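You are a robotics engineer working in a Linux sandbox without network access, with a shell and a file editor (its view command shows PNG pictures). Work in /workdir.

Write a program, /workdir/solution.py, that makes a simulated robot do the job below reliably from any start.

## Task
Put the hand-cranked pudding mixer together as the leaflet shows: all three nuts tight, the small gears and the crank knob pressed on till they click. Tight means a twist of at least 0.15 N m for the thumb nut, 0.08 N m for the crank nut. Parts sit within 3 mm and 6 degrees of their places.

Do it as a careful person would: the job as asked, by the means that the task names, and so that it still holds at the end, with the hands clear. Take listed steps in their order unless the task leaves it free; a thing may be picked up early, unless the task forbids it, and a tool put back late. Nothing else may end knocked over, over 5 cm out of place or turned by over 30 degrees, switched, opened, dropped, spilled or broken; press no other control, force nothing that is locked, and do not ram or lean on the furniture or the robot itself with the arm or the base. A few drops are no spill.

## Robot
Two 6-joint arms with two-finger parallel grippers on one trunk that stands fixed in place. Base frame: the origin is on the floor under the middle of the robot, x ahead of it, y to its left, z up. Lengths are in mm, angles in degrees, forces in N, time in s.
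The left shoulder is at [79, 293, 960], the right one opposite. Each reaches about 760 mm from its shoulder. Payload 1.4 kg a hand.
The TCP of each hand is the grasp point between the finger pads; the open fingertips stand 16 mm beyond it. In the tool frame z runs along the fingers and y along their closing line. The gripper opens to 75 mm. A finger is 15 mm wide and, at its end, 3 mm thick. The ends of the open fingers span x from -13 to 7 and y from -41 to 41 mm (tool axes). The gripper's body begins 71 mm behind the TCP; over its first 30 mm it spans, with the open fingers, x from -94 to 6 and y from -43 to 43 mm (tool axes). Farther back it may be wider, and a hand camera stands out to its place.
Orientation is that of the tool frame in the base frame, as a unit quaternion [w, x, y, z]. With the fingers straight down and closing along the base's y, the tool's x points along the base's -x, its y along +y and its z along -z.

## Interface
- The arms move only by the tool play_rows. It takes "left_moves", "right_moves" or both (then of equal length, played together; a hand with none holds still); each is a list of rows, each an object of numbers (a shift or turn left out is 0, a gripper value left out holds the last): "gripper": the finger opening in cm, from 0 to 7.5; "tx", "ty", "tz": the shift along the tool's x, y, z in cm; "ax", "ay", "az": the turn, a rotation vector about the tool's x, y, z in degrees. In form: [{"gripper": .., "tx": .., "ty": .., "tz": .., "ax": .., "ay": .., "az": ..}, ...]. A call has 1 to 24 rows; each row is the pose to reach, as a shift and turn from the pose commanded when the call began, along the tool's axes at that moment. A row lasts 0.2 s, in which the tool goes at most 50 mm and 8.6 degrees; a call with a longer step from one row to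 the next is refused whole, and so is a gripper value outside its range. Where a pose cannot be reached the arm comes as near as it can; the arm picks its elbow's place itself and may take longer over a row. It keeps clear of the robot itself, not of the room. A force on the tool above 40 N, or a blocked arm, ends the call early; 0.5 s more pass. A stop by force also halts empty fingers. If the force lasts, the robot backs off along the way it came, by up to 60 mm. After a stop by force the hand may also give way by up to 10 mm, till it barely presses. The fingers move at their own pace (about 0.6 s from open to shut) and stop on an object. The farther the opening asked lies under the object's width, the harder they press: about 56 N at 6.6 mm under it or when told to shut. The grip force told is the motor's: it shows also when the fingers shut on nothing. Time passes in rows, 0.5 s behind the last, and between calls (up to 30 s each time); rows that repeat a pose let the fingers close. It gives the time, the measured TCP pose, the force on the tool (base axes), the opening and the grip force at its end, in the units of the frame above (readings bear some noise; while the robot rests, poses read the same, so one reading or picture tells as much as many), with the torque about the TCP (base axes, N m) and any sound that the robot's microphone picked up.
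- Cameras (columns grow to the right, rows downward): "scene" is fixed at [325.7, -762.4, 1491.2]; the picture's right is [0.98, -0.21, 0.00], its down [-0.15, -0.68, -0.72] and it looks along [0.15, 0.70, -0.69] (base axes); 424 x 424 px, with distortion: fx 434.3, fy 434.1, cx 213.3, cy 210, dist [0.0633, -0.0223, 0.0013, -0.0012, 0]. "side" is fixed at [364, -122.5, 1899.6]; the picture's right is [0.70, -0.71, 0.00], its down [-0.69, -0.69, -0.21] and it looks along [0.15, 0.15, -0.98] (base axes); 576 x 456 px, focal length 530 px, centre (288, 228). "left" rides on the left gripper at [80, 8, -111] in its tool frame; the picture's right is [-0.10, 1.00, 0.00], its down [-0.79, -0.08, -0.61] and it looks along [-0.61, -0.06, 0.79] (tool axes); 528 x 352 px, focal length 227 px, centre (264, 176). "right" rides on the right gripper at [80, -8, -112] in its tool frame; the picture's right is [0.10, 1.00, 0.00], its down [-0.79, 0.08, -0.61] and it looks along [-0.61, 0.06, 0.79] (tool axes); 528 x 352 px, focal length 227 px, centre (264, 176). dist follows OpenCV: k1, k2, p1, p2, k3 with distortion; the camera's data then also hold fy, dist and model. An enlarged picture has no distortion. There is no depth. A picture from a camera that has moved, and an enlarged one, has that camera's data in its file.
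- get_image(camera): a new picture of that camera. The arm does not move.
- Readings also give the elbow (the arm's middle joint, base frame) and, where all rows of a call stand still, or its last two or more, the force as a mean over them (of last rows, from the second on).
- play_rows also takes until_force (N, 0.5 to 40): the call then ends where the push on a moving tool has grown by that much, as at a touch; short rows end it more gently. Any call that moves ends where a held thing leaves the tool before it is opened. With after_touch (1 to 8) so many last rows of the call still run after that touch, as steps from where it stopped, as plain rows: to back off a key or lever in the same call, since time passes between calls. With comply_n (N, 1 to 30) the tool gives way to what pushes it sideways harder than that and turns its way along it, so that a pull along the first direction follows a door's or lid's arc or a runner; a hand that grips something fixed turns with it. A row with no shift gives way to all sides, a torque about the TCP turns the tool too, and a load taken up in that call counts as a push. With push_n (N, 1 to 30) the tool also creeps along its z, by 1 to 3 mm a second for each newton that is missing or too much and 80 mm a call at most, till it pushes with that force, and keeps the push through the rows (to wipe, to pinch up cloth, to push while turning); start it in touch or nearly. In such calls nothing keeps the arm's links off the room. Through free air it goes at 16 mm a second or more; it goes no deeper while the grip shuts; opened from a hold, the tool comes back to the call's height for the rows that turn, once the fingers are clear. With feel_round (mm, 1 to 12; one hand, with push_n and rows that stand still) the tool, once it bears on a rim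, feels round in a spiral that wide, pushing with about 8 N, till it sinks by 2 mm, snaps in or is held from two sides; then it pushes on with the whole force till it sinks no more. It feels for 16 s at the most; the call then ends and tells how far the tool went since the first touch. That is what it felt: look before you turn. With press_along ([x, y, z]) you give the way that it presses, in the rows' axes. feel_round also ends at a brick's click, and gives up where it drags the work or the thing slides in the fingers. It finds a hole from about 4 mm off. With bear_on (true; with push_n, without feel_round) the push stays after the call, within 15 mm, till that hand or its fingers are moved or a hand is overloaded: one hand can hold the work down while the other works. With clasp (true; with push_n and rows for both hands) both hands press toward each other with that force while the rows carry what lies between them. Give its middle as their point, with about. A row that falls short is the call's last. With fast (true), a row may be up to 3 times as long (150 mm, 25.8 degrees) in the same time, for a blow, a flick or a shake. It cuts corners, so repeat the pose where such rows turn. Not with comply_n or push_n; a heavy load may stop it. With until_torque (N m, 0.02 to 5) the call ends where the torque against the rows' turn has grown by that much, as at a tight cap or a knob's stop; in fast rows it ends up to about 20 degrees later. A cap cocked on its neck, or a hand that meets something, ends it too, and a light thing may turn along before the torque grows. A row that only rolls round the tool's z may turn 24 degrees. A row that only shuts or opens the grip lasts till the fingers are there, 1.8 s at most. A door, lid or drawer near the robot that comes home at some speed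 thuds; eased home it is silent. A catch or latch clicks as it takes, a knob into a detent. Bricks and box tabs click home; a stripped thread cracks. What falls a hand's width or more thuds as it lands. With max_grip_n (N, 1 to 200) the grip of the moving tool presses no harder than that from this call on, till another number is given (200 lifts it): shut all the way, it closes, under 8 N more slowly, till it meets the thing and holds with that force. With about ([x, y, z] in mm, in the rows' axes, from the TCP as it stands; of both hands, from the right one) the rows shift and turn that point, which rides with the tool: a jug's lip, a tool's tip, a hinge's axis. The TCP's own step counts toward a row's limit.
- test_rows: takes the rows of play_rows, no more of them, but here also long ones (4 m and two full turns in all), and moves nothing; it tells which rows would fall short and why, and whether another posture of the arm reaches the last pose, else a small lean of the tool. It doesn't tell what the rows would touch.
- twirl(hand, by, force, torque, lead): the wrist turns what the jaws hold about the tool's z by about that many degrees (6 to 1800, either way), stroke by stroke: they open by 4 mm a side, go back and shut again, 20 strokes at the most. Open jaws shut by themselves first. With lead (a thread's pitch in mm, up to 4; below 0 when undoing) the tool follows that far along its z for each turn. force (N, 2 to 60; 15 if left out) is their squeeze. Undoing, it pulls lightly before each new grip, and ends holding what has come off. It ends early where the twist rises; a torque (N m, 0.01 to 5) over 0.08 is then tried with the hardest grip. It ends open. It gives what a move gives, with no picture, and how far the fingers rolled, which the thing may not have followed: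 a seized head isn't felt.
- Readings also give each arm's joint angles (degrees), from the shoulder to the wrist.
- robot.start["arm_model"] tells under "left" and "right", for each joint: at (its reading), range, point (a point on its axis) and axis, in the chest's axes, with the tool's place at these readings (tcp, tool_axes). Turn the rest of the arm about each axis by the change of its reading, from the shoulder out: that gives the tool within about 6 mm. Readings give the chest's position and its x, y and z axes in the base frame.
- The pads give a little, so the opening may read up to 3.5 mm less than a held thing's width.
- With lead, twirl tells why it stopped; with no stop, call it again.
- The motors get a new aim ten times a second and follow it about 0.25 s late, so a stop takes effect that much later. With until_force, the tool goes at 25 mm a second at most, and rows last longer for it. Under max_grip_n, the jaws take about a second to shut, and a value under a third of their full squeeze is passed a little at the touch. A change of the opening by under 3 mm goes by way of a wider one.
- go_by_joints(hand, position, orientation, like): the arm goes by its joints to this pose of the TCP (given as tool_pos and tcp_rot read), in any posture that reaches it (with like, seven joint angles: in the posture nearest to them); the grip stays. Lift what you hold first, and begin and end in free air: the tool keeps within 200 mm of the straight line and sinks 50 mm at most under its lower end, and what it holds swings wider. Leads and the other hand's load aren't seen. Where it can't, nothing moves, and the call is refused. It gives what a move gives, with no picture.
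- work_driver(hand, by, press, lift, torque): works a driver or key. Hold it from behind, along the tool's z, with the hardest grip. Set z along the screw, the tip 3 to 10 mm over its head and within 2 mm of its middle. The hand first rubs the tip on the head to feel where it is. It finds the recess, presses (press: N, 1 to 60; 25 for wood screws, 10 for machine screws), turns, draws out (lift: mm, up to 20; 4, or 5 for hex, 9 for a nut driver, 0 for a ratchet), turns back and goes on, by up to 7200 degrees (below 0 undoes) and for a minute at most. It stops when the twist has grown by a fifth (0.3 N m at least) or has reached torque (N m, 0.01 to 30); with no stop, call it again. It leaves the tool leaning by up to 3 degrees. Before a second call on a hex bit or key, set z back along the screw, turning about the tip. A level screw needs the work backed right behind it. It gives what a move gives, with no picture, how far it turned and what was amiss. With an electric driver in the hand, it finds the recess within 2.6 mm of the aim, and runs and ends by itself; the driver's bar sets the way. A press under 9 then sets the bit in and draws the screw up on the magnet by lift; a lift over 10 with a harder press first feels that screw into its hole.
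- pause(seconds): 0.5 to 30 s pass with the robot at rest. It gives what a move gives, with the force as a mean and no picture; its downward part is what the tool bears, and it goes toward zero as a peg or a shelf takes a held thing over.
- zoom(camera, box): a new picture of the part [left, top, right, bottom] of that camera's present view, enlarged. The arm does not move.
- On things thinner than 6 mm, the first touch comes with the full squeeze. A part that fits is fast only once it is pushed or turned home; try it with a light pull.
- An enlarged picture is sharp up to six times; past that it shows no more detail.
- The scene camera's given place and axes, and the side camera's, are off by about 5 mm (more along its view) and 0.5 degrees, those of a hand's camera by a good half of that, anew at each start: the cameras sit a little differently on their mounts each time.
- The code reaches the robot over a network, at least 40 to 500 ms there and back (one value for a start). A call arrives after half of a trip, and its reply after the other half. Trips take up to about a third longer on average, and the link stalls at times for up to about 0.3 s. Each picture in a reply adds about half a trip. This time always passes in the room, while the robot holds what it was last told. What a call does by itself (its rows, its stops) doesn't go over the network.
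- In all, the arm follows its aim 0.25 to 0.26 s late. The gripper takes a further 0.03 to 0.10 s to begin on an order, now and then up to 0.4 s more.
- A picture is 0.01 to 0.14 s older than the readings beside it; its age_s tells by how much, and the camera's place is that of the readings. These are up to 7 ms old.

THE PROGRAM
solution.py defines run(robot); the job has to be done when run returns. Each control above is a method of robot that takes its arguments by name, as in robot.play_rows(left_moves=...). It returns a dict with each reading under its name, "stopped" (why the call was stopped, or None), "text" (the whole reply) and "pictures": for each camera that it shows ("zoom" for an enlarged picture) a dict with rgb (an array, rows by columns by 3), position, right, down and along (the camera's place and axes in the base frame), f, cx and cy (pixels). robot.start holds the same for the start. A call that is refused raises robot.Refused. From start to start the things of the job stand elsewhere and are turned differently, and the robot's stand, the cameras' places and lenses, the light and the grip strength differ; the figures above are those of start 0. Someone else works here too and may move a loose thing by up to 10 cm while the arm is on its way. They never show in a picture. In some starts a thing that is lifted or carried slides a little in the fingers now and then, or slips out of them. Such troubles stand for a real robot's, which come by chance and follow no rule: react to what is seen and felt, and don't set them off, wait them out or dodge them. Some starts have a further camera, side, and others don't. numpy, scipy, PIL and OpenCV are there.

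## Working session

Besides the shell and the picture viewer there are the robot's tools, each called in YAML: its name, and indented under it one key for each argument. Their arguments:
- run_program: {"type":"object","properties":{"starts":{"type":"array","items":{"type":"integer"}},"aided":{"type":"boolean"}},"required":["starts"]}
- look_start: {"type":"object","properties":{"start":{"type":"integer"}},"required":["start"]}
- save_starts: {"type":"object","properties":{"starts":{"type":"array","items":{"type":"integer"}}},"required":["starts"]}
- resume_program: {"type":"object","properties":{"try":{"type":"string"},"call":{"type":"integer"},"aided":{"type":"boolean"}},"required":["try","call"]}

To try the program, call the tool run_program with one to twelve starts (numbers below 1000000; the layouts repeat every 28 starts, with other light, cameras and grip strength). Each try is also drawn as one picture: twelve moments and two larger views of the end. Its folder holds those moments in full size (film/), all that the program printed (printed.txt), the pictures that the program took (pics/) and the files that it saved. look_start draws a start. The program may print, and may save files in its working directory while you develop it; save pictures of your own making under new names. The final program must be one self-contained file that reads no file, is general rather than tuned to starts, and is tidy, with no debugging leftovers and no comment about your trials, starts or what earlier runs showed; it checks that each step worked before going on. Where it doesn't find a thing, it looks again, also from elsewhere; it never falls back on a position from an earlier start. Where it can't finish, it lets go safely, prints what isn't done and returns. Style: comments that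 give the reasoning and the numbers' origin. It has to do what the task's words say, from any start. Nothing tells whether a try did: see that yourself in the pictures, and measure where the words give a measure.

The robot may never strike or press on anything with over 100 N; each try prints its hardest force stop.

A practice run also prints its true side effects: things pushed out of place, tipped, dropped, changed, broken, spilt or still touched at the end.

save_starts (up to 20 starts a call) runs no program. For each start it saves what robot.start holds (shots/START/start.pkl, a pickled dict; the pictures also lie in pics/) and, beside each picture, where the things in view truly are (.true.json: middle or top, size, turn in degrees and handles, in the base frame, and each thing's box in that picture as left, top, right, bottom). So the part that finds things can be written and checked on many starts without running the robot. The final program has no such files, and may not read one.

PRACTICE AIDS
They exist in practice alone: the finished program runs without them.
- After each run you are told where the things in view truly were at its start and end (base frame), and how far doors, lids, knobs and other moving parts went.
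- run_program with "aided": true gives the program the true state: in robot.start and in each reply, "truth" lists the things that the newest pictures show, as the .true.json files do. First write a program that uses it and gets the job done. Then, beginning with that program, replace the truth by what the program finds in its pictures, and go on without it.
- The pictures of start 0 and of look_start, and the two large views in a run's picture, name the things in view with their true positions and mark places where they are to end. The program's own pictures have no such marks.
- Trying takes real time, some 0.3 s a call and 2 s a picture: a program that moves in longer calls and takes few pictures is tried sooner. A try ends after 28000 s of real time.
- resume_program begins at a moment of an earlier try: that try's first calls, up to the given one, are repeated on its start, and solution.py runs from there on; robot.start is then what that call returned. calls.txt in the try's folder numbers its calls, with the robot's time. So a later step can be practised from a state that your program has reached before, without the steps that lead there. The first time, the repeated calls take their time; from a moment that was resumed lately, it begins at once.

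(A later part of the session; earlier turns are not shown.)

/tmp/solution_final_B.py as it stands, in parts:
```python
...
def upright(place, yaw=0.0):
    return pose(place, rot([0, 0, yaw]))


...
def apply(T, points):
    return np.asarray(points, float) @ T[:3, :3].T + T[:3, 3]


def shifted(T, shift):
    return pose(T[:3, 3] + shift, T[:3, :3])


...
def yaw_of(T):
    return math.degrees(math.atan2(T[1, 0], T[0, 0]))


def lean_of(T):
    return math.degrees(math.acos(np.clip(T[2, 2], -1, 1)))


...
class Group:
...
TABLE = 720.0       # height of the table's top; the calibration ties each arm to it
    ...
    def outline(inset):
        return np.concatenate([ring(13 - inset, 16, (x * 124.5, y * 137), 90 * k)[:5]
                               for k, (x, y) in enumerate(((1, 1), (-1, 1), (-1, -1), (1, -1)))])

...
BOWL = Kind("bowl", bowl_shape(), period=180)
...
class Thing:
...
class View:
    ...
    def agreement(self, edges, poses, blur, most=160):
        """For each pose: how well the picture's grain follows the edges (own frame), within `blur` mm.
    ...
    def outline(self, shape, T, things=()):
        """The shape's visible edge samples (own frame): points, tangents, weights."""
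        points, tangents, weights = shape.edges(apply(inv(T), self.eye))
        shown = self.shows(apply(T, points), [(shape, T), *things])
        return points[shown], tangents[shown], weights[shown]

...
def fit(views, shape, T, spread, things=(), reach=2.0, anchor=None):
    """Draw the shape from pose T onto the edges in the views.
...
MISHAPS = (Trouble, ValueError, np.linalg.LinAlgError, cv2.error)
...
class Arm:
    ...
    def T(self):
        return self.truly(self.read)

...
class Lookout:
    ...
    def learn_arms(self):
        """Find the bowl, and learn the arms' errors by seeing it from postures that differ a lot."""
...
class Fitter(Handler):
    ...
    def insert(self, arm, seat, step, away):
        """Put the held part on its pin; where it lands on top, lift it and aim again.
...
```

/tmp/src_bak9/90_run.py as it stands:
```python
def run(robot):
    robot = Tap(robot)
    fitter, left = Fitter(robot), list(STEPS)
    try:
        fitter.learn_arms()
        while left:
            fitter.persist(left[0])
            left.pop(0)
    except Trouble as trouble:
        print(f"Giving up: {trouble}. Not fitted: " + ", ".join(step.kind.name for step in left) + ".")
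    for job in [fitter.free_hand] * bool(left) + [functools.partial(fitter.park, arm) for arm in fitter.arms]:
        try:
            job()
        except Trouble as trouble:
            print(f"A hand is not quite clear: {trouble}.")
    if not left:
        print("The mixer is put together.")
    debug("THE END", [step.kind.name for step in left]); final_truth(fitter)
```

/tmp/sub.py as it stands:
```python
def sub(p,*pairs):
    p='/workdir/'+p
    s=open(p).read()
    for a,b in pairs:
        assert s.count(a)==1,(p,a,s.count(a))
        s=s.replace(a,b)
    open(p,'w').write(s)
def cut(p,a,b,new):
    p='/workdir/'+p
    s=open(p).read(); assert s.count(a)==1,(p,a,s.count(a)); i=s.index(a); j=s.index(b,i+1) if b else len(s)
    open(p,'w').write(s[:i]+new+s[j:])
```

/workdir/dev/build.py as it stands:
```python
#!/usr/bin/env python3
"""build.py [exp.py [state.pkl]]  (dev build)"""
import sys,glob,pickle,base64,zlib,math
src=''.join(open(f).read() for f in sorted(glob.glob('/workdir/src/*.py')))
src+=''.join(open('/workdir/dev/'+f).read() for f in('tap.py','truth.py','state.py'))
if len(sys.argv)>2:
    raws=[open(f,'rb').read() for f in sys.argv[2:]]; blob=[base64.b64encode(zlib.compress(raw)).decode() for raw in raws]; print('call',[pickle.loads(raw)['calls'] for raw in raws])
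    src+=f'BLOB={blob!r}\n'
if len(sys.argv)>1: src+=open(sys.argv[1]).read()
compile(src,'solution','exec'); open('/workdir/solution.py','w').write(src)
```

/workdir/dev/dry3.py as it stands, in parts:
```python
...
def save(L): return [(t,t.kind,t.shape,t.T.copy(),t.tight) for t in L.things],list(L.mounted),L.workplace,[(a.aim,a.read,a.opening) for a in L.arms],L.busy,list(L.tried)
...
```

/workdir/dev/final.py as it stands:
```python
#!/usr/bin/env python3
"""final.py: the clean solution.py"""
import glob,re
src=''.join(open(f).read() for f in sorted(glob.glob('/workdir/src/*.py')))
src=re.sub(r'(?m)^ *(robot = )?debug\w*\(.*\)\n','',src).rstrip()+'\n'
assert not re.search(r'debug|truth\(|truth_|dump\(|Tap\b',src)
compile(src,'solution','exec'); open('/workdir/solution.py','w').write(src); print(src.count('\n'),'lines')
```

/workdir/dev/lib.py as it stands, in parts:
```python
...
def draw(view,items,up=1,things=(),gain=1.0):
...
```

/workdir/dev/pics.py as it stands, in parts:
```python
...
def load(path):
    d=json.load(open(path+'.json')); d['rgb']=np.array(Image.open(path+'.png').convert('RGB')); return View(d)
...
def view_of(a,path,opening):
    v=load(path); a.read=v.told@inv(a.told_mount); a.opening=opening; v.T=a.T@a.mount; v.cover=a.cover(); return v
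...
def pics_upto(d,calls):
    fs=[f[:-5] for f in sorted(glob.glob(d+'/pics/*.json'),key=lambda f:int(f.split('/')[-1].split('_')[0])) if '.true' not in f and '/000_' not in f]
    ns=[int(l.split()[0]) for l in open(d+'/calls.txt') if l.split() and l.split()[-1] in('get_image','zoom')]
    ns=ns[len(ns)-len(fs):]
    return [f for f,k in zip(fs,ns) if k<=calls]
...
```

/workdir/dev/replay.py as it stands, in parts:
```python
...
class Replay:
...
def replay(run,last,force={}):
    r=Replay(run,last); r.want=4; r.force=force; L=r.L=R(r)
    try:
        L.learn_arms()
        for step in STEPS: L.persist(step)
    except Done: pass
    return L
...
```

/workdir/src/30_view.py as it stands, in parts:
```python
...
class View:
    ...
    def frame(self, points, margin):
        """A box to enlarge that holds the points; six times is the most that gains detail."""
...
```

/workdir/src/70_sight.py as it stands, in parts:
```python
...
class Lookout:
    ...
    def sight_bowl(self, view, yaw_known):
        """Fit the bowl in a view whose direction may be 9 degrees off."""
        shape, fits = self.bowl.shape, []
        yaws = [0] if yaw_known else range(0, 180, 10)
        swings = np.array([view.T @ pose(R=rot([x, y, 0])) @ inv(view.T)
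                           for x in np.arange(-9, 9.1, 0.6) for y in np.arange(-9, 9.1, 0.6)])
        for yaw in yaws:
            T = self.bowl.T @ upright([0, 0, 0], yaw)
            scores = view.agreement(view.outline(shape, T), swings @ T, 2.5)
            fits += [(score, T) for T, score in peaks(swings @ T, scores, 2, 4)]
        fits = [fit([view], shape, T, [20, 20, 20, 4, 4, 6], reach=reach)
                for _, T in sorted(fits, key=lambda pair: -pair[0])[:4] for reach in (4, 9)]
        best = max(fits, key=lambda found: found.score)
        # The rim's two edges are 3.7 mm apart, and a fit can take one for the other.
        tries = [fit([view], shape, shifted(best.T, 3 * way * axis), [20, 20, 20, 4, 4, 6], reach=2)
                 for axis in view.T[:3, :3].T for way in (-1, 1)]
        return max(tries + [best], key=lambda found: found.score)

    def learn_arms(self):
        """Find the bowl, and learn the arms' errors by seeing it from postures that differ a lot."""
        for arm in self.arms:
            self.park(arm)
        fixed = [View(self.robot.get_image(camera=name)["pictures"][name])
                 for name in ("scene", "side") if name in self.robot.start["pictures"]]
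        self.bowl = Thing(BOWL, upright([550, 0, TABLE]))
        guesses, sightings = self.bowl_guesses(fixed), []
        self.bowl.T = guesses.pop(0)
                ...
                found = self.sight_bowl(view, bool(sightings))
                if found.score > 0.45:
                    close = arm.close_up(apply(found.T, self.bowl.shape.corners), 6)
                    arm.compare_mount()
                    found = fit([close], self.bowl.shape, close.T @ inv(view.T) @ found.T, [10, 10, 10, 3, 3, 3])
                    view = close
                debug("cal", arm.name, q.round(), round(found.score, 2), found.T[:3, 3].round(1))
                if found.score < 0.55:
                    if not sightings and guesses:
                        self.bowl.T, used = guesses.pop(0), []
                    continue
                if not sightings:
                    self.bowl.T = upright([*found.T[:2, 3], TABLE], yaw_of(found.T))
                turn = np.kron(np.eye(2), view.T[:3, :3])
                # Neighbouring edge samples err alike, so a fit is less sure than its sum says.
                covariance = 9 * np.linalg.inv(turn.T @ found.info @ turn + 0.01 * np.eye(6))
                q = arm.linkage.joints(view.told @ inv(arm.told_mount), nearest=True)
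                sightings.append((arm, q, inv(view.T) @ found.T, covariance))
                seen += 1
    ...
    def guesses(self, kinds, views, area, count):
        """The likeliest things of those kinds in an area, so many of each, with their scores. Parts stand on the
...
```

View /tmp/m81.png

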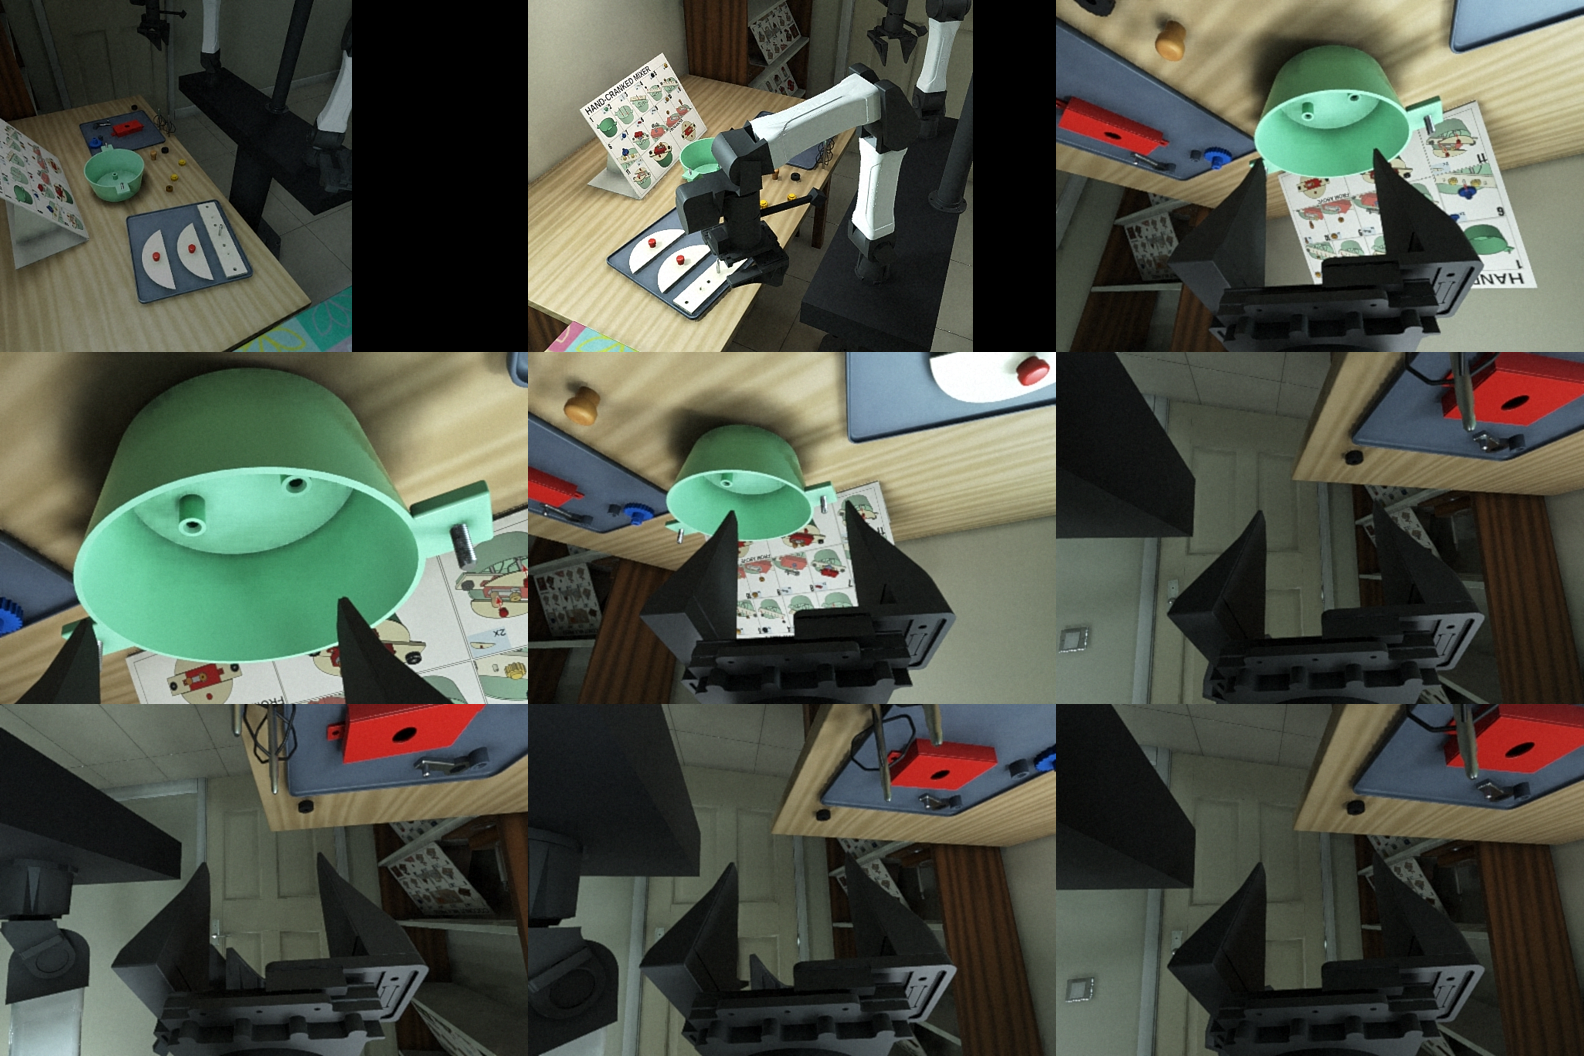

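save_starts:
  starts: [81]

```text
shots/81: start.pkl, pics/000_scene.true.json, pics/000_right.true.json, pics/000_left.true.json, pics/000_side.true.json
```

```bash
cd /workdir && cat dev/pics.py | head -40; grep -n "^def fit" -A75 src/30_view.py
```

```text
exec(open('/workdir/dev/orb.py').read())
KK={k.name:k for k in PARTS+(BOWL,TRAY,TUBE)}
def load(path):
    d=json.load(open(path+'.json')); d['rgb']=np.array(Image.open(path+'.png').convert('RGB')); return View(d)
exec(open('/workdir/dev/tap.py').read().split('def debug')[0]); exec(open('/workdir/dev/truth.py').read()); exec(open('/workdir/dev/state.py').read())
def world(path,start=0,cls=Fitter):
    st=pickle.load(open(path,'rb')); r=type('R',(),{})(); r.start=pickle.load(open(f'/workdir/shots/{start}/start.pkl','rb')); r.start.update(st['start']); r.seen=[]
    return load_state(cls(r),st)
def view_of(a,path,opening):
    v=load(path); a.read=v.told@inv(a.told_mount); a.opening=opening; v.T=a.T@a.mount; v.cover=a.cover(); return v
def debug(*a): print(*a)
def pics_upto(d,calls):
    fs=[f[:-5] for f in sorted(glob.glob(d+'/pics/*.json'),key=lambda f:int(f.split('/')[-1].split('_')[0])) if '.true' not in f and '/000_' not in f]
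    ns=[int(l.split()[0]) for l in open(d+'/calls.txt') if l.split() and l.split()[-1] in('get_image','zoom')]
    ns=ns[len(ns)-len(fs):]
    return [f for f,k in zip(fs,ns) if k<=calls]
def at_state(run,tag,n=2,back=0):
    d=f'/workdir/runs/{run}'; L=world(f'{d}/state_{tag}.pkl'); fs=pics_upto(d,pickle.load(open(f'{d}/state_{tag}.pkl','rb'))['calls'])
    a=L.busy; fs=fs[len(fs)-n-back:len(fs)-back]
    return L,a,[view_of(a,f,a.opening) for f in fs]
def overlay(L,a,v,up=1,gain=1,extra=()):
    items=[(L.mixer(),L.bowl.T)]+([(a.held.shape,v.T@inv(a.mount)@a.hold)] if a.held else [])+list(extra)
    v=copy.copy(v); v.cover=v.cover[:1]
    return draw(v,items,up,gain=gain)
199:def fit(views, shape, T, spread, things=(), reach=2.0, anchor=None):
200-    """Draw the shape from pose T onto the edges in the views.
201-
202-    `spread` holds six standard deviations round `anchor` (T if left out); `reach` is how far
203-    in mm the edges may lie from where T puts them."""
204-    prior = np.diag(np.asarray(spread, float) ** -2)
205-    anchor = T if anchor is None else anchor
206-    reaches = [reach]
207-    while reaches[-1] > 0.7:
208-        reaches.append(reaches[-1] / 2.2)
209-    for reach in reaches + reaches[-1:]:
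210-        terms = [t for t in (edge_terms(v, shape, T, things, reach) for v in views) if t]
211-        if not terms:
212-            return Fit(T)
213-        rows, offsets, strengths, weights, normals, scale = map(np.concatenate, zip(*terms))
214-        step, pull = np.zeros(6), gap(anchor, T)
215-        for width in (0.6, 0.5, 0.4, 0.3, 0.3, 0.3):
216-            # Each sample is shared among its steps by their nearness; 0.15 stands for "none".
217-            sigma = np.maximum(width * reach * scale, 0.7)
218-            miss = offsets - (rows @ step)[:, None]
219-            like = strengths * np.exp(-0.5 * (miss / sigma[:, None]) ** 2)
220-            share = like / (like.sum(1, keepdims=True) + 0.15) * (weights / sigma ** 2)[:, None]
221-            info = rows.T @ (rows * share.sum(1)[:, None])
222-            step = np.linalg.solve(info + prior, rows.T @ (share * offsets).sum(1) + prior @ pull)
223-        T = nudged(T, step)
224-    miss = (offsets - (rows @ step)[:, None]) / np.maximum(0.3 * scale, 0.9)[:, None]
225-    borne = (strengths * np.exp(-0.5 * miss ** 2)).max(1)
226-    dealt = weights[:, None] * (normals @ ring(1, 16).T) ** 8
227-    return Fit(T, float(borne @ weights / weights.sum()), float((borne @ dealt / (dealt.sum(0) + 1e-9)).min()),
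228-               weights.sum() * shape.pitch, info)
229-
230-
231-def poses_at(xs, ys, zs, yaws):
232-    """Upright poses on a grid."""
233-    x, y, z, yaw = (part.ravel() for part in np.meshgrid(xs, ys, zs, np.radians(yaws)))
234-    poses = np.tile(np.eye(4), (len(x), 1, 1))
235-    poses[:, :3, 3] = np.c_[x, y, z]
236-    poses[:, 0, 0], poses[:, 1, 0] = np.cos(yaw), np.sin(yaw)
237-    poses[:, 1, 1], poses[:, 0, 1] = np.cos(yaw), -np.sin(yaw)
238-    return poses
239-
240-
241-def peaks(poses, scores, count, apart):
242-    """The best poses that lie at least `apart` mm from each other, with their scores."""
243-    found, scores = [], scores.copy()
244-    while len(found) < count and len(scores) and scores.max() > 0:
245-        best = scores.argmax()
246-        found.append((poses[best], scores[best]))
247-        scores[lengths(poses[:, :3, 3] - poses[best, :3, 3]) < apart] = 0
248-    return found
249-
250-
```

```bash
cd /workdir && python3 dev/build.py >/dev/null; cp /tmp/solution_final_B.py solution.py; cat dev/orb.py | head -20; cat > /tmp/r81.py <<'EOF'
import sys
sys.argv=['x']
src=open('/workdir/dev/replay.py').read().split("if __name__")[0]
exec(src)
import time
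class RR(R):
    def sight_bowl(s,view,yk):
        f=super().sight_bowl(view,yk)
        print('sight',round(f.score,2),f.T[:3,3].round(1),round(yaw_of(f.T)),round(lean_of(f.T),1),'guess',s.bowl.T[:3,3])
        OUT.append((view,f))
        return f
    def bowl_guesses(s,views):
        g=super().bowl_guesses(views); print('guesses',[T[:3,3] for T in g]); return g
OUT=[]
r=Replay('055_start81',12); r.want=4; L=r.L=RR(r)
try: L.learn_arms()
except Done: pass
ims=[draw(v,[(L.bowl.shape,f.T)],2) for v,f in OUT[:2]]
print(type(ims[0]))
import numpy as np
Image.fromarray(np.vstack([np.asarray(i) for i in ims])).save('/tmp/o81.png')
EOF
time python3 /tmp/r81.py
```

```text
exec(open('/workdir/dev/lib.py').read()); exec(open('/workdir/dev/ba.py').read())
np.set_printoptions(suppress=True,linewidth=250,precision=2)
def orbits(name,runs=None):
    """[(truth pose, [views])]"""
    res=[]
    for f in sorted(glob.glob('/workdir/runs/*/out.pkl')):
        if runs and not any(r in f for r in runs): continue
        out=pickle.load(open(f,'rb'))
        if not isinstance(out,dict) or 'off' not in out: continue
        O=[o for o in out['orbit'] if o[2]['name']==name]
        if not O: continue
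        t=O[0][2]; T=upright([*(np.array(t['centre'])+out['off'])[:2],t['foot_top_z'][0]],t['yaw'])
        vs=[View(p,None,[(finger_shape(75,False),inv(out['mount'][h]))]) for h,p,_ in O]
        res.append((T,vs,t))
    return res
def upr(v,im):
    """turn the picture so that up is up"""
    return im[::-1,::-1] if v.T[2,1]>0 else im
def bright(im):
    im=im.astype(np.float32); g=230/max(np.percentile(im,98),40)
   (DESYNC at 3 [ 474. 1152.  345.  -16.   96.   85.] )
guesses [array([592.,   6., 720.]), array([598.,  90., 720.]), array([ 310., -438.,  720.])]
sight 0.66 [615.8  -5.4 731.2] 85 1.9 guess [592.   6. 720.]
cal left [-30.  36.  77.  37.  90.  -1.] 0.74 [615.8  -5.4 731.7]
mount [ 7.    2.41 -2.87 -0.02 -0.04 -0.01]
   (DESYNC at 10 [ 81. 203. -15.   1.  17. -42.] )
sight 0.65 [594.3   2.8 720.3] 85 0.2 guess [596.74   4.47 720.  ]
   (skip 11 play_rows )
cal left [-56.  50.  52.  63. 134. -72.] 0.06 [ 245.9 -506.8  735.4]
<class 'numpy.ndarray'>
real	0m2.247s
user	0m2.319s
sys	0m0.057s
```

```bash
cd /workdir && cat runs/055_start81/pics/008_zoom.json; echo; cat runs/055_start81/pics/000_left.json; echo; cat shots/81/pics/000_left.json; echo; cat > /tmp/r81b.py <<'EOF'
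import sys
sys.argv=['x']
src=open('/workdir/dev/replay.py').read().split("if __name__")[0]
exec(src)
class Rp(Replay):
    def zoom(s,camera,box): print('box',box); return super().zoom(camera,box)
class RR(R):
    def sight_bowl(s,view,yk):
        f=super().sight_bowl(view,yk)
        print('sight',round(f.score,2),f.T[:3,3].round(1),round(yaw_of(f.T)),round(lean_of(f.T),1),'guess',s.bowl.T[:3,3])
        return f
for k in range(8):
    r=Rp('055_start81',8); r.want=4
    if k:
        rng=np.random.default_rng(k)
        r.start=dict(r.start); r.start['left_tool_pos']=np.array(r.start['left_tool_pos'])+rng.normal(0,0.15,3); r.r=dict(r.start)
    L=r.L=RR(r)
    try: L.learn_arms()
    except Done: pass
d=json.load(open('/workdir/runs/055_start81/pics/008_zoom.json')); k=d['f']/227.3
print('real box left/top',264-d['cx']/k,176-d['cy']/k,k,np.array(Image.open('/workdir/runs/055_start81/pics/008_zoom.png').size)/k)
EOF
time python3 /tmp/r81b.py 2>&1 | grep -v DESYNC
```

```text
{"position": [392.0, 116.2, 962.6], "right": [0.5586, 0.8283, 0.0419], "down": [0.2959, -0.2462, 0.923], "along": [0.7748, -0.5031, -0.3826], "f": 506.3, "cx": 219.4, "cy": 307.4, "age_s": 0.055}
{"position": [241.0, 102.3, 1075.8], "right": [0.1033, 0.9946, -0.0082], "down": [0.7867, -0.0766, 0.6126], "along": [0.6086, -0.0697, -0.7904], "f": 227.3, "cx": 264.0, "cy": 176.0, "age_s": 0.03}
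{"position": [241.0, 102.3, 1075.8], "right": [0.1033, 0.9946, -0.0082], "down": [0.7867, -0.0766, 0.6126], "along": [0.6086, -0.0697, -0.7904], "f": 227.3, "cx": 264.0, "cy": 176.0, "age_s": 0.03}
sight 0.66 [615.8  -5.4 731.2] 85 1.9 guess [592.   6. 720.]
box [178, 38, 401, 186]
cal left [-30.  36.  77.  37.  90.  -1.] 0.74 [615.8  -5.4 731.7]
mount [ 7.    2.41 -2.87 -0.02 -0.04 -0.01]
sight 0.66 [615.8  -5.4 731.2] 85 1.9 guess [592.   6. 720.]
box [178, 38, 401, 186]
cal left [-30.  36.  77.  37.  90.  -1.] 0.74 [615.8  -5.4 731.7]
mount [ 6.95  2.53 -2.93 -0.02 -0.04 -0.01]
sight 0.66 [615.8  -5.4 731.2] 85 1.9 guess [592.   6. 720.]
box [178, 38, 401, 186]
cal left [-30.  36.  77.  37.  90.  -1.] 0.74 [615.8  -5.4 731.7]
mount [ 6.97  2.33 -2.81 -0.02 -0.04 -0.01]
sight 0.66 [615.8  -5.4 731.2] 85 1.9 guess [592.   6. 720.]
box [178, 38, 401, 186]
cal left [-30.  36.  77.  37.  90.  -1.] 0.74 [615.8  -5.4 731.7]
mount [ 6.69  2.03 -2.93 -0.02 -0.04 -0.01]
sight 0.66 [615.8  -5.4 731.2] 85 1.9 guess [592.   6. 720.]
box [178, 38, 401, 186]
cal left [-30.  36.  77.  37.  90.  -1.] 0.74 [615.8  -5.4 731.7]
mount [ 7.09  2.38 -3.12 -0.02 -0.04 -0.01]
sight 0.66 [615.8  -5.4 731.2] 85 1.9 guess [592.   6. 720.]
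box [178, 38, 401, 186]
cal left [-30.  36.  77.  37.  90.  -1.] 0.74 [615.8  -5.4 731.7]
mount [ 7.12  2.2  -2.84 -0.02 -0.05 -0.01]
sight 0.66 [615.8  -5.4 731.2] 85 1.9 guess [592.   6. 720.]
box [178, 38, 401, 186]
cal left [-30.  36.  77.  37.  90.  -1.] 0.74 [615.8  -5.4 731.7]
mount [ 6.84  2.68 -2.5  -0.02 -0.04 -0.01]
sight 0.66 [615.8  -5.4 731.2] 85 1.9 guess [592.   6. 720.]
box [178, 38, 401, 186]
cal left [-30.  36.  77.  37.  90.  -1.] 0.74 [615.8  -5.4 731.7]
mount [ 7.    2.46 -2.83 -0.02 -0.04 -0.01]
real box left/top 165.50183685561922 37.994825202449164 2.227452705675319 [237.04 158.03]
real	0m7.539s
user	0m7.621s
sys	0m0.084s
```

```bash
cd /workdir && cat > /tmp/r81c.py <<'EOF'
import sys
sys.argv=['x']
src=open('/workdir/dev/replay.py').read().split("if __name__")[0]
exec(src)
class RR(R):
    def sight_bowl(s,view,yk):
        rng=np.random.default_rng(0); T0=s.bowl.T.copy()
        for k in range(24):
            s.bowl.T=shifted(T0,np.r_[rng.normal(0,4 if k<12 else 0.2,2),0])
            f=super().sight_bowl(view,yk)
            print('sight',round(f.score,2),f.T[:3,3].round(1),round(yaw_of(f.T)),round(lean_of(f.T),1),'guess',s.bowl.T[:3,3], view.frame(apply(f.T,s.bowl.shape.corners),6))
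        raise Done
r=Replay('055_start81',8); r.want=4
L=r.L=RR(r)
try: L.learn_arms()
except Done: pass
EOF
time python3 /tmp/r81c.py 2>&1 | grep -v DESYNC; grep -n "def agreement" -A28 src/30_view.py; grep -n "def outline" -A25 src/30_view.py; grep -n "def search" -A32 src/70_sight.py
```

```text
sight 0.51 [616.   -5.5 731. ] 152 2.0 guess [592.5    5.47 720.  ] [158, 38, 397, 197]
sight 0.66 [615.8  -5.4 731.2] 85 1.9 guess [594.56   6.42 720.  ] [178, 38, 401, 186]
sight 0.66 [615.8  -5.4 731.2] 85 1.9 guess [589.86   7.45 720.  ] [178, 38, 401, 186]
sight 0.66 [615.8  -5.4 731.2] 85 1.9 guess [597.22   9.79 720.  ] [178, 38, 401, 186]
sight 0.66 [615.8  -5.4 731.2] 85 1.9 guess [589.19   0.94 720.  ] [178, 38, 401, 186]
sight 0.66 [615.8  -5.4 731.2] 85 1.9 guess [589.51   6.17 720.  ] [178, 38, 401, 186]
sight 0.5 [615.9  -5.5 730.9] 117 1.9 guess [582.7    5.12 720.  ] [167, 38, 403, 195]
sight 0.66 [615.8  -5.4 731.2] 85 1.9 guess [587.02   3.07 720.  ] [178, 38, 401, 186]
sight 0.66 [615.8  -5.4 731.2] 85 1.9 guess [589.82   4.73 720.  ] [178, 38, 401, 186]
sight 0.66 [615.8  -5.4 731.2] 85 1.9 guess [593.65  10.17 720.  ] [178, 38, 401, 186]
sight 0.5 [616.   -5.5 731. ] 152 2.0 guess [591.49  11.47 720.  ] [158, 38, 397, 197]
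sight 0.66 [615.8  -5.4 731.2] 85 1.9 guess [589.34   7.41 720.  ] [178, 38, 401, 186]
sight 0.66 [615.8  -5.4 731.2] 85 1.9 guess [592.18   6.02 720.  ] [178, 38, 401, 186]
sight 0.66 [615.8  -5.4 731.2] 85 1.9 guess [591.85   5.82 720.  ] [178, 38, 401, 186]
sight 0.66 [615.8  -5.4 731.2] 85 1.9 guess [591.91   6.04 720.  ] [178, 38, 401, 186]
sight 0.66 [615.8  -5.4 731.2] 85 1.9 guess [591.8    5.96 720.  ] [178, 38, 401, 186]
sight 0.5 [615.9  -5.5 730.9] 117 1.9 guess [591.97   6.11 720.  ] [166, 38, 402, 196]
sight 0.66 [615.8  -5.4 731.2] 85 1.9 guess [592.04   6.07 720.  ] [178, 38, 401, 186]
sight 0.66 [615.8  -5.4 731.2] 85 1.9 guess [591.87   5.97 720.  ] [178, 38, 401, 186]
sight 0.66 [615.8  -5.4 731.2] 85 1.9 guess [592.16   6.3  720.  ] [178, 38, 401, 186]
sight 0.66 [615.8  -5.4 731.2] 85 1.9 guess [591.75   6.3  720.  ] [178, 38, 401, 186]
sight 0.66 [615.8  -5.4 731.2] 85 1.9 guess [592.27   6.16 720.  ] [178, 38, 401, 186]
sight 0.66 [615.8  -5.4 731.2] 85 1.9 guess [592.05   5.94 720.  ] [178, 38, 401, 186]
sight 0.66 [615.8  -5.4 731.2] 85 1.9 guess [592.29   6.39 720.  ] [178, 38, 401, 186]
108:    def agreement(self, edges, poses, blur, most=160):
109-        """For each pose: how well the picture's grain follows the edges (own frame), within `blur` mm.
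110-        With several columns of weights, there is a score for each."""
111-        if len(edges[0]) < 8 or not len(poses):
112-            return np.zeros(len(poses))
113-        if len(edges[0]) > most:
114-            edges = [part[np.linspace(0, len(part) - 1, most).astype(int)] for part in edges]
115-        points, tangents, weights = (np.asarray(part, np.float32) for part in edges)
116-        local = (inv(self.T)[:3] @ poses).astype(np.float32).transpose(1, 0, 2)
117-        sigma = min(max(blur * self.f / max(float(local[2, :, 3].mean()), 40), 1), 24)
118-        image = self.grain(round(1.4 ** round(math.log(sigma, 1.4))))       # a few widths serve for all
119-        scores = []
120-        for first in range(0, len(poses), 200):     # in batches that fit the processor's cache
121-            turns, shifts = local[:, first:first + 200, :3], local[:, first:first + 200, 3:]
122-            (x, y, z), (dx, dy, dz) = turns @ points.T + shifts, turns @ tangents.T
123-            z = np.maximum(z, 20)
124-            x, y = x / z, y / z
125-            dx, dy = dx - x * dz, dy - y * dz
126-            u, v = self.f * x + float(self.centre[0]), self.f * y + float(self.centre[1])
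127-            grain = cv2.remap(image, u, v, cv2.INTER_LINEAR)
128-            xx, yy = dx * dx, dy * dy
129-            match = (grain[..., 0] * (yy - xx) - grain[..., 1] * 2 * dx * dy) / (xx + yy + 1e-9)
130-            scores.append(np.minimum(match, 1) @ weights)
131-        return np.concatenate(scores) / (weights.sum(0) + 1e-9)
132-
133-    def outline(self, shape, T, things=()):
134-        """The shape's visible edge samples (own frame): points, tangents, weights."""
135-        points, tangents, weights = shape.edges(apply(inv(T), self.eye))
136-        shown = self.shows(apply(T, points), [(shape, T), *things])
133:    def outline(self, shape, T, things=()):
134-        """The shape's visible edge samples (own frame): points, tangents, weights."""
135-        points, tangents, weights = shape.edges(apply(inv(T), self.eye))
136-        shown = self.shows(apply(T, points), [(shape, T), *things])
137-        return points[shown], tangents[shown], weights[shown]
138-
139-    def across(self, points, tangents):
140-        """Pixels of edge points, and unit vectors across the edge there."""
141-        pixels = self.pixels(points)
142-        along = unit(self.pixels(points + 0.1 * tangents) - pixels)
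143-        return pixels, np.stack([-along[..., 1], along[..., 0]], -1)
144-
145-    def steps_near(self, pixels, normals, reach, keep=4):
146-        """The strongest colour steps within `reach` pixels across each edge sample.
147-
148-        Returns their offsets in pixels and their strengths (0 to 1). Strength is contrast
149-        relative to the brightness there, so that shade and sunlight count alike."""
150-        stride = max(1, round(reach / 14))
151-        offsets = np.arange(-math.ceil(reach / stride) - 2, math.ceil(reach / stride) + 3) * stride
152-        line = pixels[:, None] + offsets[:, None] * normals[:, None]
153-        along = np.stack([normals[:, 1], -normals[:, 0]], 1)[:, None] * 1.5 * stride
154-        image = self.blurred(0.7 * stride)
155-        before, middle, after = (sample(image, line + k * along) for k in (-1, 0, 1))
156-        profile = (before + middle + after) / 3
157-        slope = lengths(profile[:, 2:] - profile[:, :-2])
158-        askew = lengths(after - before)[:, 1:-1] / 1.5
304:    def search(self, view, thing, radius, swing=12.0, but=()):
305-        """The best fit of a standing thing within `radius` mm and `swing` degrees of its pose."""
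306-        x, y, z = thing.T[:3, 3]
307-        blockers = self.blockers(view, thing.T[:3, 3], [thing, *but])
308-        extent = np.abs(thing.shape.corners[:, :2]).max()
309-        swing, step = min(swing, thing.kind.period / 2), max(1.0, radius / 12)
310-        steps = np.arange(-radius, radius + 0.1, step)
311-        yaws = np.linspace(-swing, swing, 2 * math.ceil(math.radians(swing) * extent / step / 1.5) + 1)
312-        T = settled(thing.T)
313-        poses = poses_at(x + steps, y + steps, [z], yaws) @ pose(R=T[:3, :3])
314-        scores = view.agreement(view.outline(thing.shape, T, blockers), poses, 0.7 * step)
315-        spread = [4, 4, *((3, 2, 2) if lean_of(T) > 2.5 else (1.2, 0.4, 0.4)), 6 if thing.kind.period else 0.01]
316-        fits = [fit([view], thing.shape, T, spread, blockers, reach=1.5 * step) for T, _ in peaks(poses, scores, 2, 3)]
317-        return max(fits + [Fit(thing.T)], key=lambda found: found.score)
318-
319-    def look_at(self, arm, thing, radius=7.0):
320-        """A close look at a standing thing from where the hand is."""
321-        view = arm.close_up(apply(thing.T, thing.shape.corners), radius + 2)
322-        found = self.search(view, thing, radius)
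323-        debug("look", thing.kind.name, round(found.score, 2), gap(found.T, thing.T))
324-        if found.score > 0.45:
325-            thing.T = found.T if lean_of(thing.T) > 2.5 else levelled(found.T)
326-        return found.score > 0.45
327-
328-    def mixer(self):
329-        """The bowl with what is firm on it, as one thing."""
330-        mixer = Thing(BOWL, self.bowl.T)
331-        mixer.shape = Group([(thing.shape, inv(self.bowl.T) @ thing.T) for thing in self.firm()])
332-        return mixer
333-
334-    def firm(self):
335-        """The beaters wobble, the small gears turn, and so does a nut until it is tight."""
336-        return [self.bowl] + [thing for thing in self.mounted
real	0m9.807s
user	0m9.934s
sys	0m0.040s
```

```bash
cd /workdir && cp -r src /tmp/src_bak14 && cat > /tmp/ed.py <<'EOF'
import sys; sys.path.insert(0,'/tmp')
from sub import sub
sub('src/70_sight.py',
("""        best = max(fits, key=lambda found: found.score)
        # The rim's two edges are 3.7 mm apart, and a fit can take one for the other.
""",
"""        best = max(fits, key=lambda found: found.score)
        if not yaw_known:
            # The round wall fits at any turn. Now that it is placed, the ears and sockets tell which is right.
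            turned = [best.T @ upright([0, 0, 0], yaw) for yaw in range(0, 180, 4)]
            turned.sort(key=lambda T: -view.agreement(view.outline(shape, T), T[None], 2.5, 400)[0])
            fits = [fit([view], shape, T, [20, 20, 20, 4, 4, 6], reach=4) for T in turned[:6]]
            best = max(fits + [best], key=lambda found: found.score)
        # The rim's two edges are 3.7 mm apart, and a fit can take one for the other.
"""),
("""                    if not sightings and guesses:
                        self.bowl.T, used = guesses.pop(0), []
""",
"""                    if not sightings and guesses and len(used) > 3:     # one view may mislead, four hardly do
                        self.bowl.T, used = guesses.pop(0), []
"""))
EOF
python3 /tmp/ed.py; sed -n 1,12p dev/lib.py; cat > /tmp/r81d.py <<'EOF'
import sys
args=sys.argv[1:]; sys.argv=['x']
src=open('/workdir/dev/replay.py').read().split("if __name__")[0]
exec(src)
def debug(*a): pass
old=open('/tmp/src_bak14/70_sight.py').read(); i=old.index('    def sight_bowl'); j=old.index('    def learn_arms')
import textwrap; exec(textwrap.dedent(old[i:j]).replace('def sight_bowl','def old_sight'))
st=pickle.load(open('/workdir/shots/81/start.pkl','rb'))
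for d in args:
    fs=pics_upto(d,99999)
    fixed=[load(f) for f in fs[:2] if f.endswith(('scene','side'))]
    f=fs[len(fixed)]; name=f.split('_')[-1]
    r=type('R',(),{})(); r.start=st; L=Fitter(r); a=[a for a in L.arms if a.name==name][0]
    v=view_of(a,f,75)
    L.bowl=Thing(BOWL,upright([550,0,TABLE])); T0=L.bowl_guesses(fixed)[0]
    rng=np.random.default_rng(0); O=[];N=[]
    for k in range(5):
        L.bowl.T=shifted(T0,np.r_[rng.normal(0,4,2),0])
        o=old_sight(L,v,False); n=L.sight_bowl(v,False)
        O.append((round(yaw_of(o.T))%180,round(o.score,2))); N.append((round(yaw_of(n.T))%180,round(n.score,2)))
    top=max(O+N,key=lambda x:x[1])[0]; bad=lambda X:sum(abs((y-top+90)%180-90)>3 for y,_ in X)
    print(d.split('/')[-1],'old wrong',bad(O),'new wrong',bad(N),'yaw',top,'scores',min(s for _,s in O),min(s for _,s in N),max(s for _,s in N),flush=True)
EOF
nproc; time (ls -d /workdir/runs/05[05]_* /workdir/runs/04[4789]_* | OMP_NUM_THREADS=1 OPENBLAS_NUM_THREADS=1 xargs -P $(nproc) -n 4 python3 /tmp/r81d.py 2>&1 | sort)
```

```text
import glob, pickle, json, sys, os
_src=''.join(open(f).read() for f in sorted(glob.glob('/workdir/src/*.py')))
exec(compile(_src,'src','exec'))
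from PIL import Image, ImageDraw
sys.path.insert(0,'/workdir/dev')
from mont import mont
def draw(view,items,up=1,things=(),gain=1.0):
    im=np.clip(view.rgb*float(gain),0,255).astype(np.uint8)
    im=cv2.resize(im,None,fx=up,fy=up,interpolation=cv2.INTER_CUBIC)
    for k,(shape,T) in enumerate(items):
        p,t,w=view.outline(shape,T,list(things)+[i for j,i in enumerate(items) if j!=k])
        if len(p)==0: continue
2
044_start20 old wrong 0 new wrong 0 yaw 90 scores 0.74 0.74 0.74
044_start21 old wrong 0 new wrong 0 yaw 89 scores 0.69 0.69 0.69
044_start22 old wrong 0 new wrong 0 yaw 82 scores 0.74 0.74 0.74
044_start23 old wrong 0 new wrong 0 yaw 92 scores 0.64 0.64 0.64
044_start24 old wrong 0 new wrong 0 yaw 86 scores 0.73 0.73 0.73
044_start25 old wrong 0 new wrong 0 yaw 85 scores 0.66 0.66 0.66
044_start26 old wrong 0 new wrong 0 yaw 92 scores 0.66 0.66 0.66
044_start27 old wrong 0 new wrong 0 yaw 92 scores 0.69 0.7 0.7
047_start56 old wrong 0 new wrong 0 yaw 91 scores 0.66 0.66 0.66
047_start57 old wrong 0 new wrong 0 yaw 88 scores 0.73 0.73 0.73
047_start58 old wrong 0 new wrong 0 yaw 91 scores 0.75 0.75 0.75
047_start59 old wrong 0 new wrong 0 yaw 87 scores 0.75 0.75 0.75
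047_start61 old wrong 0 new wrong 0 yaw 94 scores 0.75 0.75 0.75
047_start62 old wrong 0 new wrong 0 yaw 91 scores 0.71 0.71 0.71
047_start64 old wrong 0 new wrong 0 yaw 87 scores 0.73 0.73 0.73
047_start65 old wrong 0 new wrong 0 yaw 91 scores 0.74 0.75 0.75
048_start66 old wrong 0 new wrong 0 yaw 88 scores 0.74 0.74 0.74
048_start67 old wrong 0 new wrong 0 yaw 10 scores 0.76 0.76 0.76
048_start68 old wrong 0 new wrong 0 yaw 90 scores 0.62 0.62 0.62
048_start69 old wrong 0 new wrong 0 yaw 85 scores 0.71 0.71 0.71
048_start70 old wrong 0 new wrong 0 yaw 88 scores 0.74 0.74 0.74
048_start71 old wrong 0 new wrong 0 yaw 86 scores 0.72 0.72 0.72
048_start72 old wrong 0 new wrong 0 yaw 93 scores 0.77 0.77 0.77
048_start73 old wrong 0 new wrong 0 yaw 92 scores 0.73 0.73 0.73
049_start48 old wrong 0 new wrong 0 yaw 90 scores 0.68 0.68 0.68
049_start49 old wrong 0 new wrong 0 yaw 89 scores 0.67 0.67 0.67
049_start50 old wrong 0 new wrong 0 yaw 81 scores 0.73 0.73 0.73
049_start51 old wrong 0 new wrong 0 yaw 92 scores 0.72 0.72 0.72
049_start52 old wrong 0 new wrong 0 yaw 86 scores 0.61 0.61 0.61
049_start53 old wrong 0 new wrong 0 yaw 85 scores 0.69 0.69 0.69
049_start54 old wrong 0 new wrong 0 yaw 92 scores 0.71 0.71 0.71
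049_start55 old wrong 0 new wrong 0 yaw 92 scores 0.72 0.73 0.73
050_start74 old wrong 0 new wrong 0 yaw 92 scores 0.68 0.68 0.68
050_start75 old wrong 0 new wrong 0 yaw 88 scores 0.78 0.78 0.78
050_start84 old wrong 0 new wrong 0 yaw 91 scores 0.7 0.7 0.7
050_start85 old wrong 0 new wrong 0 yaw 89 scores 0.71 0.71 0.71
050_start86 old wrong 0 new wrong 0 yaw 92 scores 0.74 0.75 0.75
050_start87 old wrong 0 new wrong 0 yaw 87 scores 0.65 0.65 0.65
050_start88 old wrong 0 new wrong 0 yaw 176 scores 0.73 0.73 0.73
050_start89 old wrong 0 new wrong 0 yaw 94 scores 0.64 0.64 0.64
050_start90 old wrong 0 new wrong 0 yaw 90 scores 0.71 0.71 0.71
050_start91 old wrong 0 new wrong 0 yaw 86 scores 0.67 0.67 0.67
050_start92 old wrong 0 new wrong 0 yaw 87 scores 0.7 0.7 0.7
050_start93 old wrong 0 new wrong 0 yaw 91 scores 0.73 0.73 0.73
055_start112 old wrong 0 new wrong 0 yaw 91 scores 0.68 0.68 0.68
055_start76 old wrong 0 new wrong 0 yaw 90 scores 0.66 0.66 0.66
055_start77 old wrong 0 new wrong 0 yaw 89 scores 0.7 0.7 0.7
055_start78 old wrong 0 new wrong 0 yaw 81 scores 0.68 0.68 0.68
055_start79 old wrong 0 new wrong 0 yaw 91 scores 0.71 0.71 0.71
055_start80 old wrong 0 new wrong 0 yaw 86 scores 0.7 0.7 0.7
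055_start81 old wrong 1 new wrong 0 yaw 85 scores 0.51 0.66 0.66
055_start82 old wrong 0 new wrong 0 yaw 91 scores 0.76 0.76 0.76
055_start83 old wrong 0 new wrong 0 yaw 92 scores 0.79 0.79 0.79
055_start94 old wrong 0 new wrong 0 yaw 88 scores 0.76 0.76 0.76
055_start95 old wrong 0 new wrong 0 yaw 10 scores 0.73 0.73 0.73
055_start96 old wrong 0 new wrong 0 yaw 90 scores 0.74 0.74 0.74
real	2m32.053s
user	4m59.985s
sys	0m0.907s
```

```bash
cd /workdir; cat src/90_run.py; grep -n "def persist" -A40 src/*.py
```

```text
def run(robot):
    robot = debug_tap(robot)
    fitter, left = Fitter(robot), list(STEPS)
    try:
        fitter.learn_arms()
        while left:
            fitter.persist(left[0])
            left.pop(0)
        print("The mixer is put together.")
    except MISHAPS as trouble:
        print(f"Giving up: {trouble}. Not done: " + ", ".join(step.kind.name for step in left) + ".")
    for job in [fitter.free_hand] * bool(left) + [functools.partial(fitter.park, arm) for arm in fitter.arms]:
        try:
            job()
        except MISHAPS as trouble:
            print(f"A hand is not quite clear: {trouble}.")
    debug_end(fitter, left)
src/85_mixer.py:475:    def persist(self, step):
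src/85_mixer.py-476-        """Do a step; after any trouble, take stock and go on from there."""
src/85_mixer.py-477-        searches = 0
src/85_mixer.py-478-        for attempt in range(12):
src/85_mixer.py-479-            try:
src/85_mixer.py-480-                if attempt:
src/85_mixer.py-481-                    self.free_hand()
src/85_mixer.py-482-                    self.find_mixer()
src/85_mixer.py-483-                    if self.workplace is not None and not self.at_workplace():
src/85_mixer.py-484-                        self.workplace = None
src/85_mixer.py-485-                    self.review(step)
src/85_mixer.py-486-                # What is not needed yet may still turn up once other things have been moved.
src/85_mixer.py-487-                if self.must_search or step.kind in self.missing():
src/85_mixer.py-488-                    self.find_missing()
src/85_mixer.py-489-                    debug_survey(self)
src/85_mixer.py-490-                if step.kind not in self.missing():
src/85_mixer.py-491-                    return self.do(step)
src/85_mixer.py-492-                searches += 1
src/85_mixer.py-493-            except MISHAPS as trouble:
src/85_mixer.py-494-                print(f"Trying again: {trouble}.")
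src/85_mixer.py-495-                debug_trouble(self, trouble)
src/85_mixer.py-496-            if searches == 2:
src/85_mixer.py-497-                raise Trouble(f"a {step.kind.name} is not to be found")
src/85_mixer.py-498-        raise Trouble("it went wrong too often")
src/85_mixer.py-499-
src/85_mixer.py-500-
```

```bash
cd /workdir && cat > /tmp/ed.py <<'EOF'
import sys; sys.path.insert(0,'/tmp')
from sub import sub
sub('src/90_run.py',
("""        fitter.learn_arms()
        while left:
""",
"""        try:
            fitter.learn_arms()
        except MISHAPS as trouble:      # the bowl may have been moved meanwhile
            print(f"Trying again: {trouble}.")
            fitter.learn_arms()
        while left:
"""))
EOF
python3 /tmp/ed.py && python3 dev/final.py && python3 dev/lint.py; diff /tmp/solution_final_B.py solution.py; cp solution.py /tmp/solution_final_C.py; md5sum solution.py; grep -c debug solution.py; awk 'length>120' solution.py | wc -l; python3 -c "import solution"; rm -rf __pycache__; python3 /tmp/r81.py 2>&1 | grep -v DESYNC | head
```

```text
2988 lines
unused globals ['run']
unused attrs set()
unused total in add
1792a1793,1798
>         if not yaw_known:
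>             # The round wall fits at any turn. Now that it is placed, the ears and sockets tell which is right.
>             turned = [best.T @ upright([0, 0, 0], yaw) for yaw in range(0, 180, 4)]
>             turned.sort(key=lambda T: -view.agreement(view.outline(shape, T), T[None], 2.5, 400)[0])
>             fits = [fit([view], shape, T, [20, 20, 20, 4, 4, 6], reach=4) for T in turned[:6]]
>             best = max(fits + [best], key=lambda found: found.score)
1829c1835
<                     if not sightings and guesses:
---
>                     if not sightings and guesses and len(used) > 3:     # one view may mislead, four hardly do
2967c2973,2977
<         fitter.learn_arms()
---
>         try:
>             fitter.learn_arms()
>         except MISHAPS as trouble:      # the bowl may have been moved meanwhile
>             print(f"Trying again: {trouble}.")
>             fitter.learn_arms()
80b128173951370d924e7217e654f379  solution.py
0
0
guesses [array([592.,   6., 720.]), array([598.,  90., 720.]), array([ 310., -438.,  720.])]
sight 0.66 [615.8  -5.4 731.2] -95 1.9 guess [592.   6. 720.]
cal left [-30.  36.  77.  37.  90.  -1.] 0.74 [615.8  -5.4 731.7]
mount [ 7.    2.41 -2.87 -0.02 -0.04 -0.01]
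sight 0.65 [594.3   2.8 720.3] -95 0.3 guess [596.73   4.47 720.  ]
   (skip 11 play_rows )
cal left [-56.  50.  52.  63. 134. -72.] 0.06 [ 246.  -506.8  735.4]
<class 'numpy.ndarray'>
```

```bash
cd /workdir && cat > /tmp/ed.py <<'EOF'
import sys; sys.path.insert(0,'/tmp')
from sub import sub
sub('src/70_sight.py',
("""            turned = [best.T @ upright([0, 0, 0], yaw) for yaw in range(0, 180, 4)]
""",
"""            turned = [best.T @ upright([0, 0, 0], yaw - yaw_of(best.T)) for yaw in range(0, 180, 4)]
"""))
EOF
python3 /tmp/ed.py && python3 dev/final.py && python3 dev/lint.py; cp solution.py /tmp/solution_final_C.py; md5sum solution.py; grep -c debug solution.py; awk 'length>120' solution.py | wc -l; python3 /tmp/r81c.py 2>&1 | grep -v DESYNC | cut -c1-48 | sort | uniq -c; python3 /tmp/r81d.py runs/055_start95 runs/050_start88
```

```text
2988 lines
unused globals ['run']
unused attrs set()
unused total in add
1816401053deae9bdc4754d8b5c0d7ec  solution.py
0
0
      1 sight 0.66 [615.8  -5.4 731.2] 85 1.9 guess [582
      1 sight 0.66 [615.8  -5.4 731.2] 85 1.9 guess [587
      5 sight 0.66 [615.8  -5.4 731.2] 85 1.9 guess [589
      7 sight 0.66 [615.8  -5.4 731.2] 85 1.9 guess [591
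      7 sight 0.66 [615.8  -5.4 731.2] 85 1.9 guess [592
      1 sight 0.66 [615.8  -5.4 731.2] 85 1.9 guess [593
      1 sight 0.66 [615.8  -5.4 731.2] 85 1.9 guess [594
      1 sight 0.66 [615.8  -5.4 731.2] 85 1.9 guess [597
055_start95 old wrong 0 new wrong 0 yaw 10 scores 0.73 0.74 0.74
050_start88 old wrong 0 new wrong 0 yaw 176 scores 0.73 0.73 0.73
```

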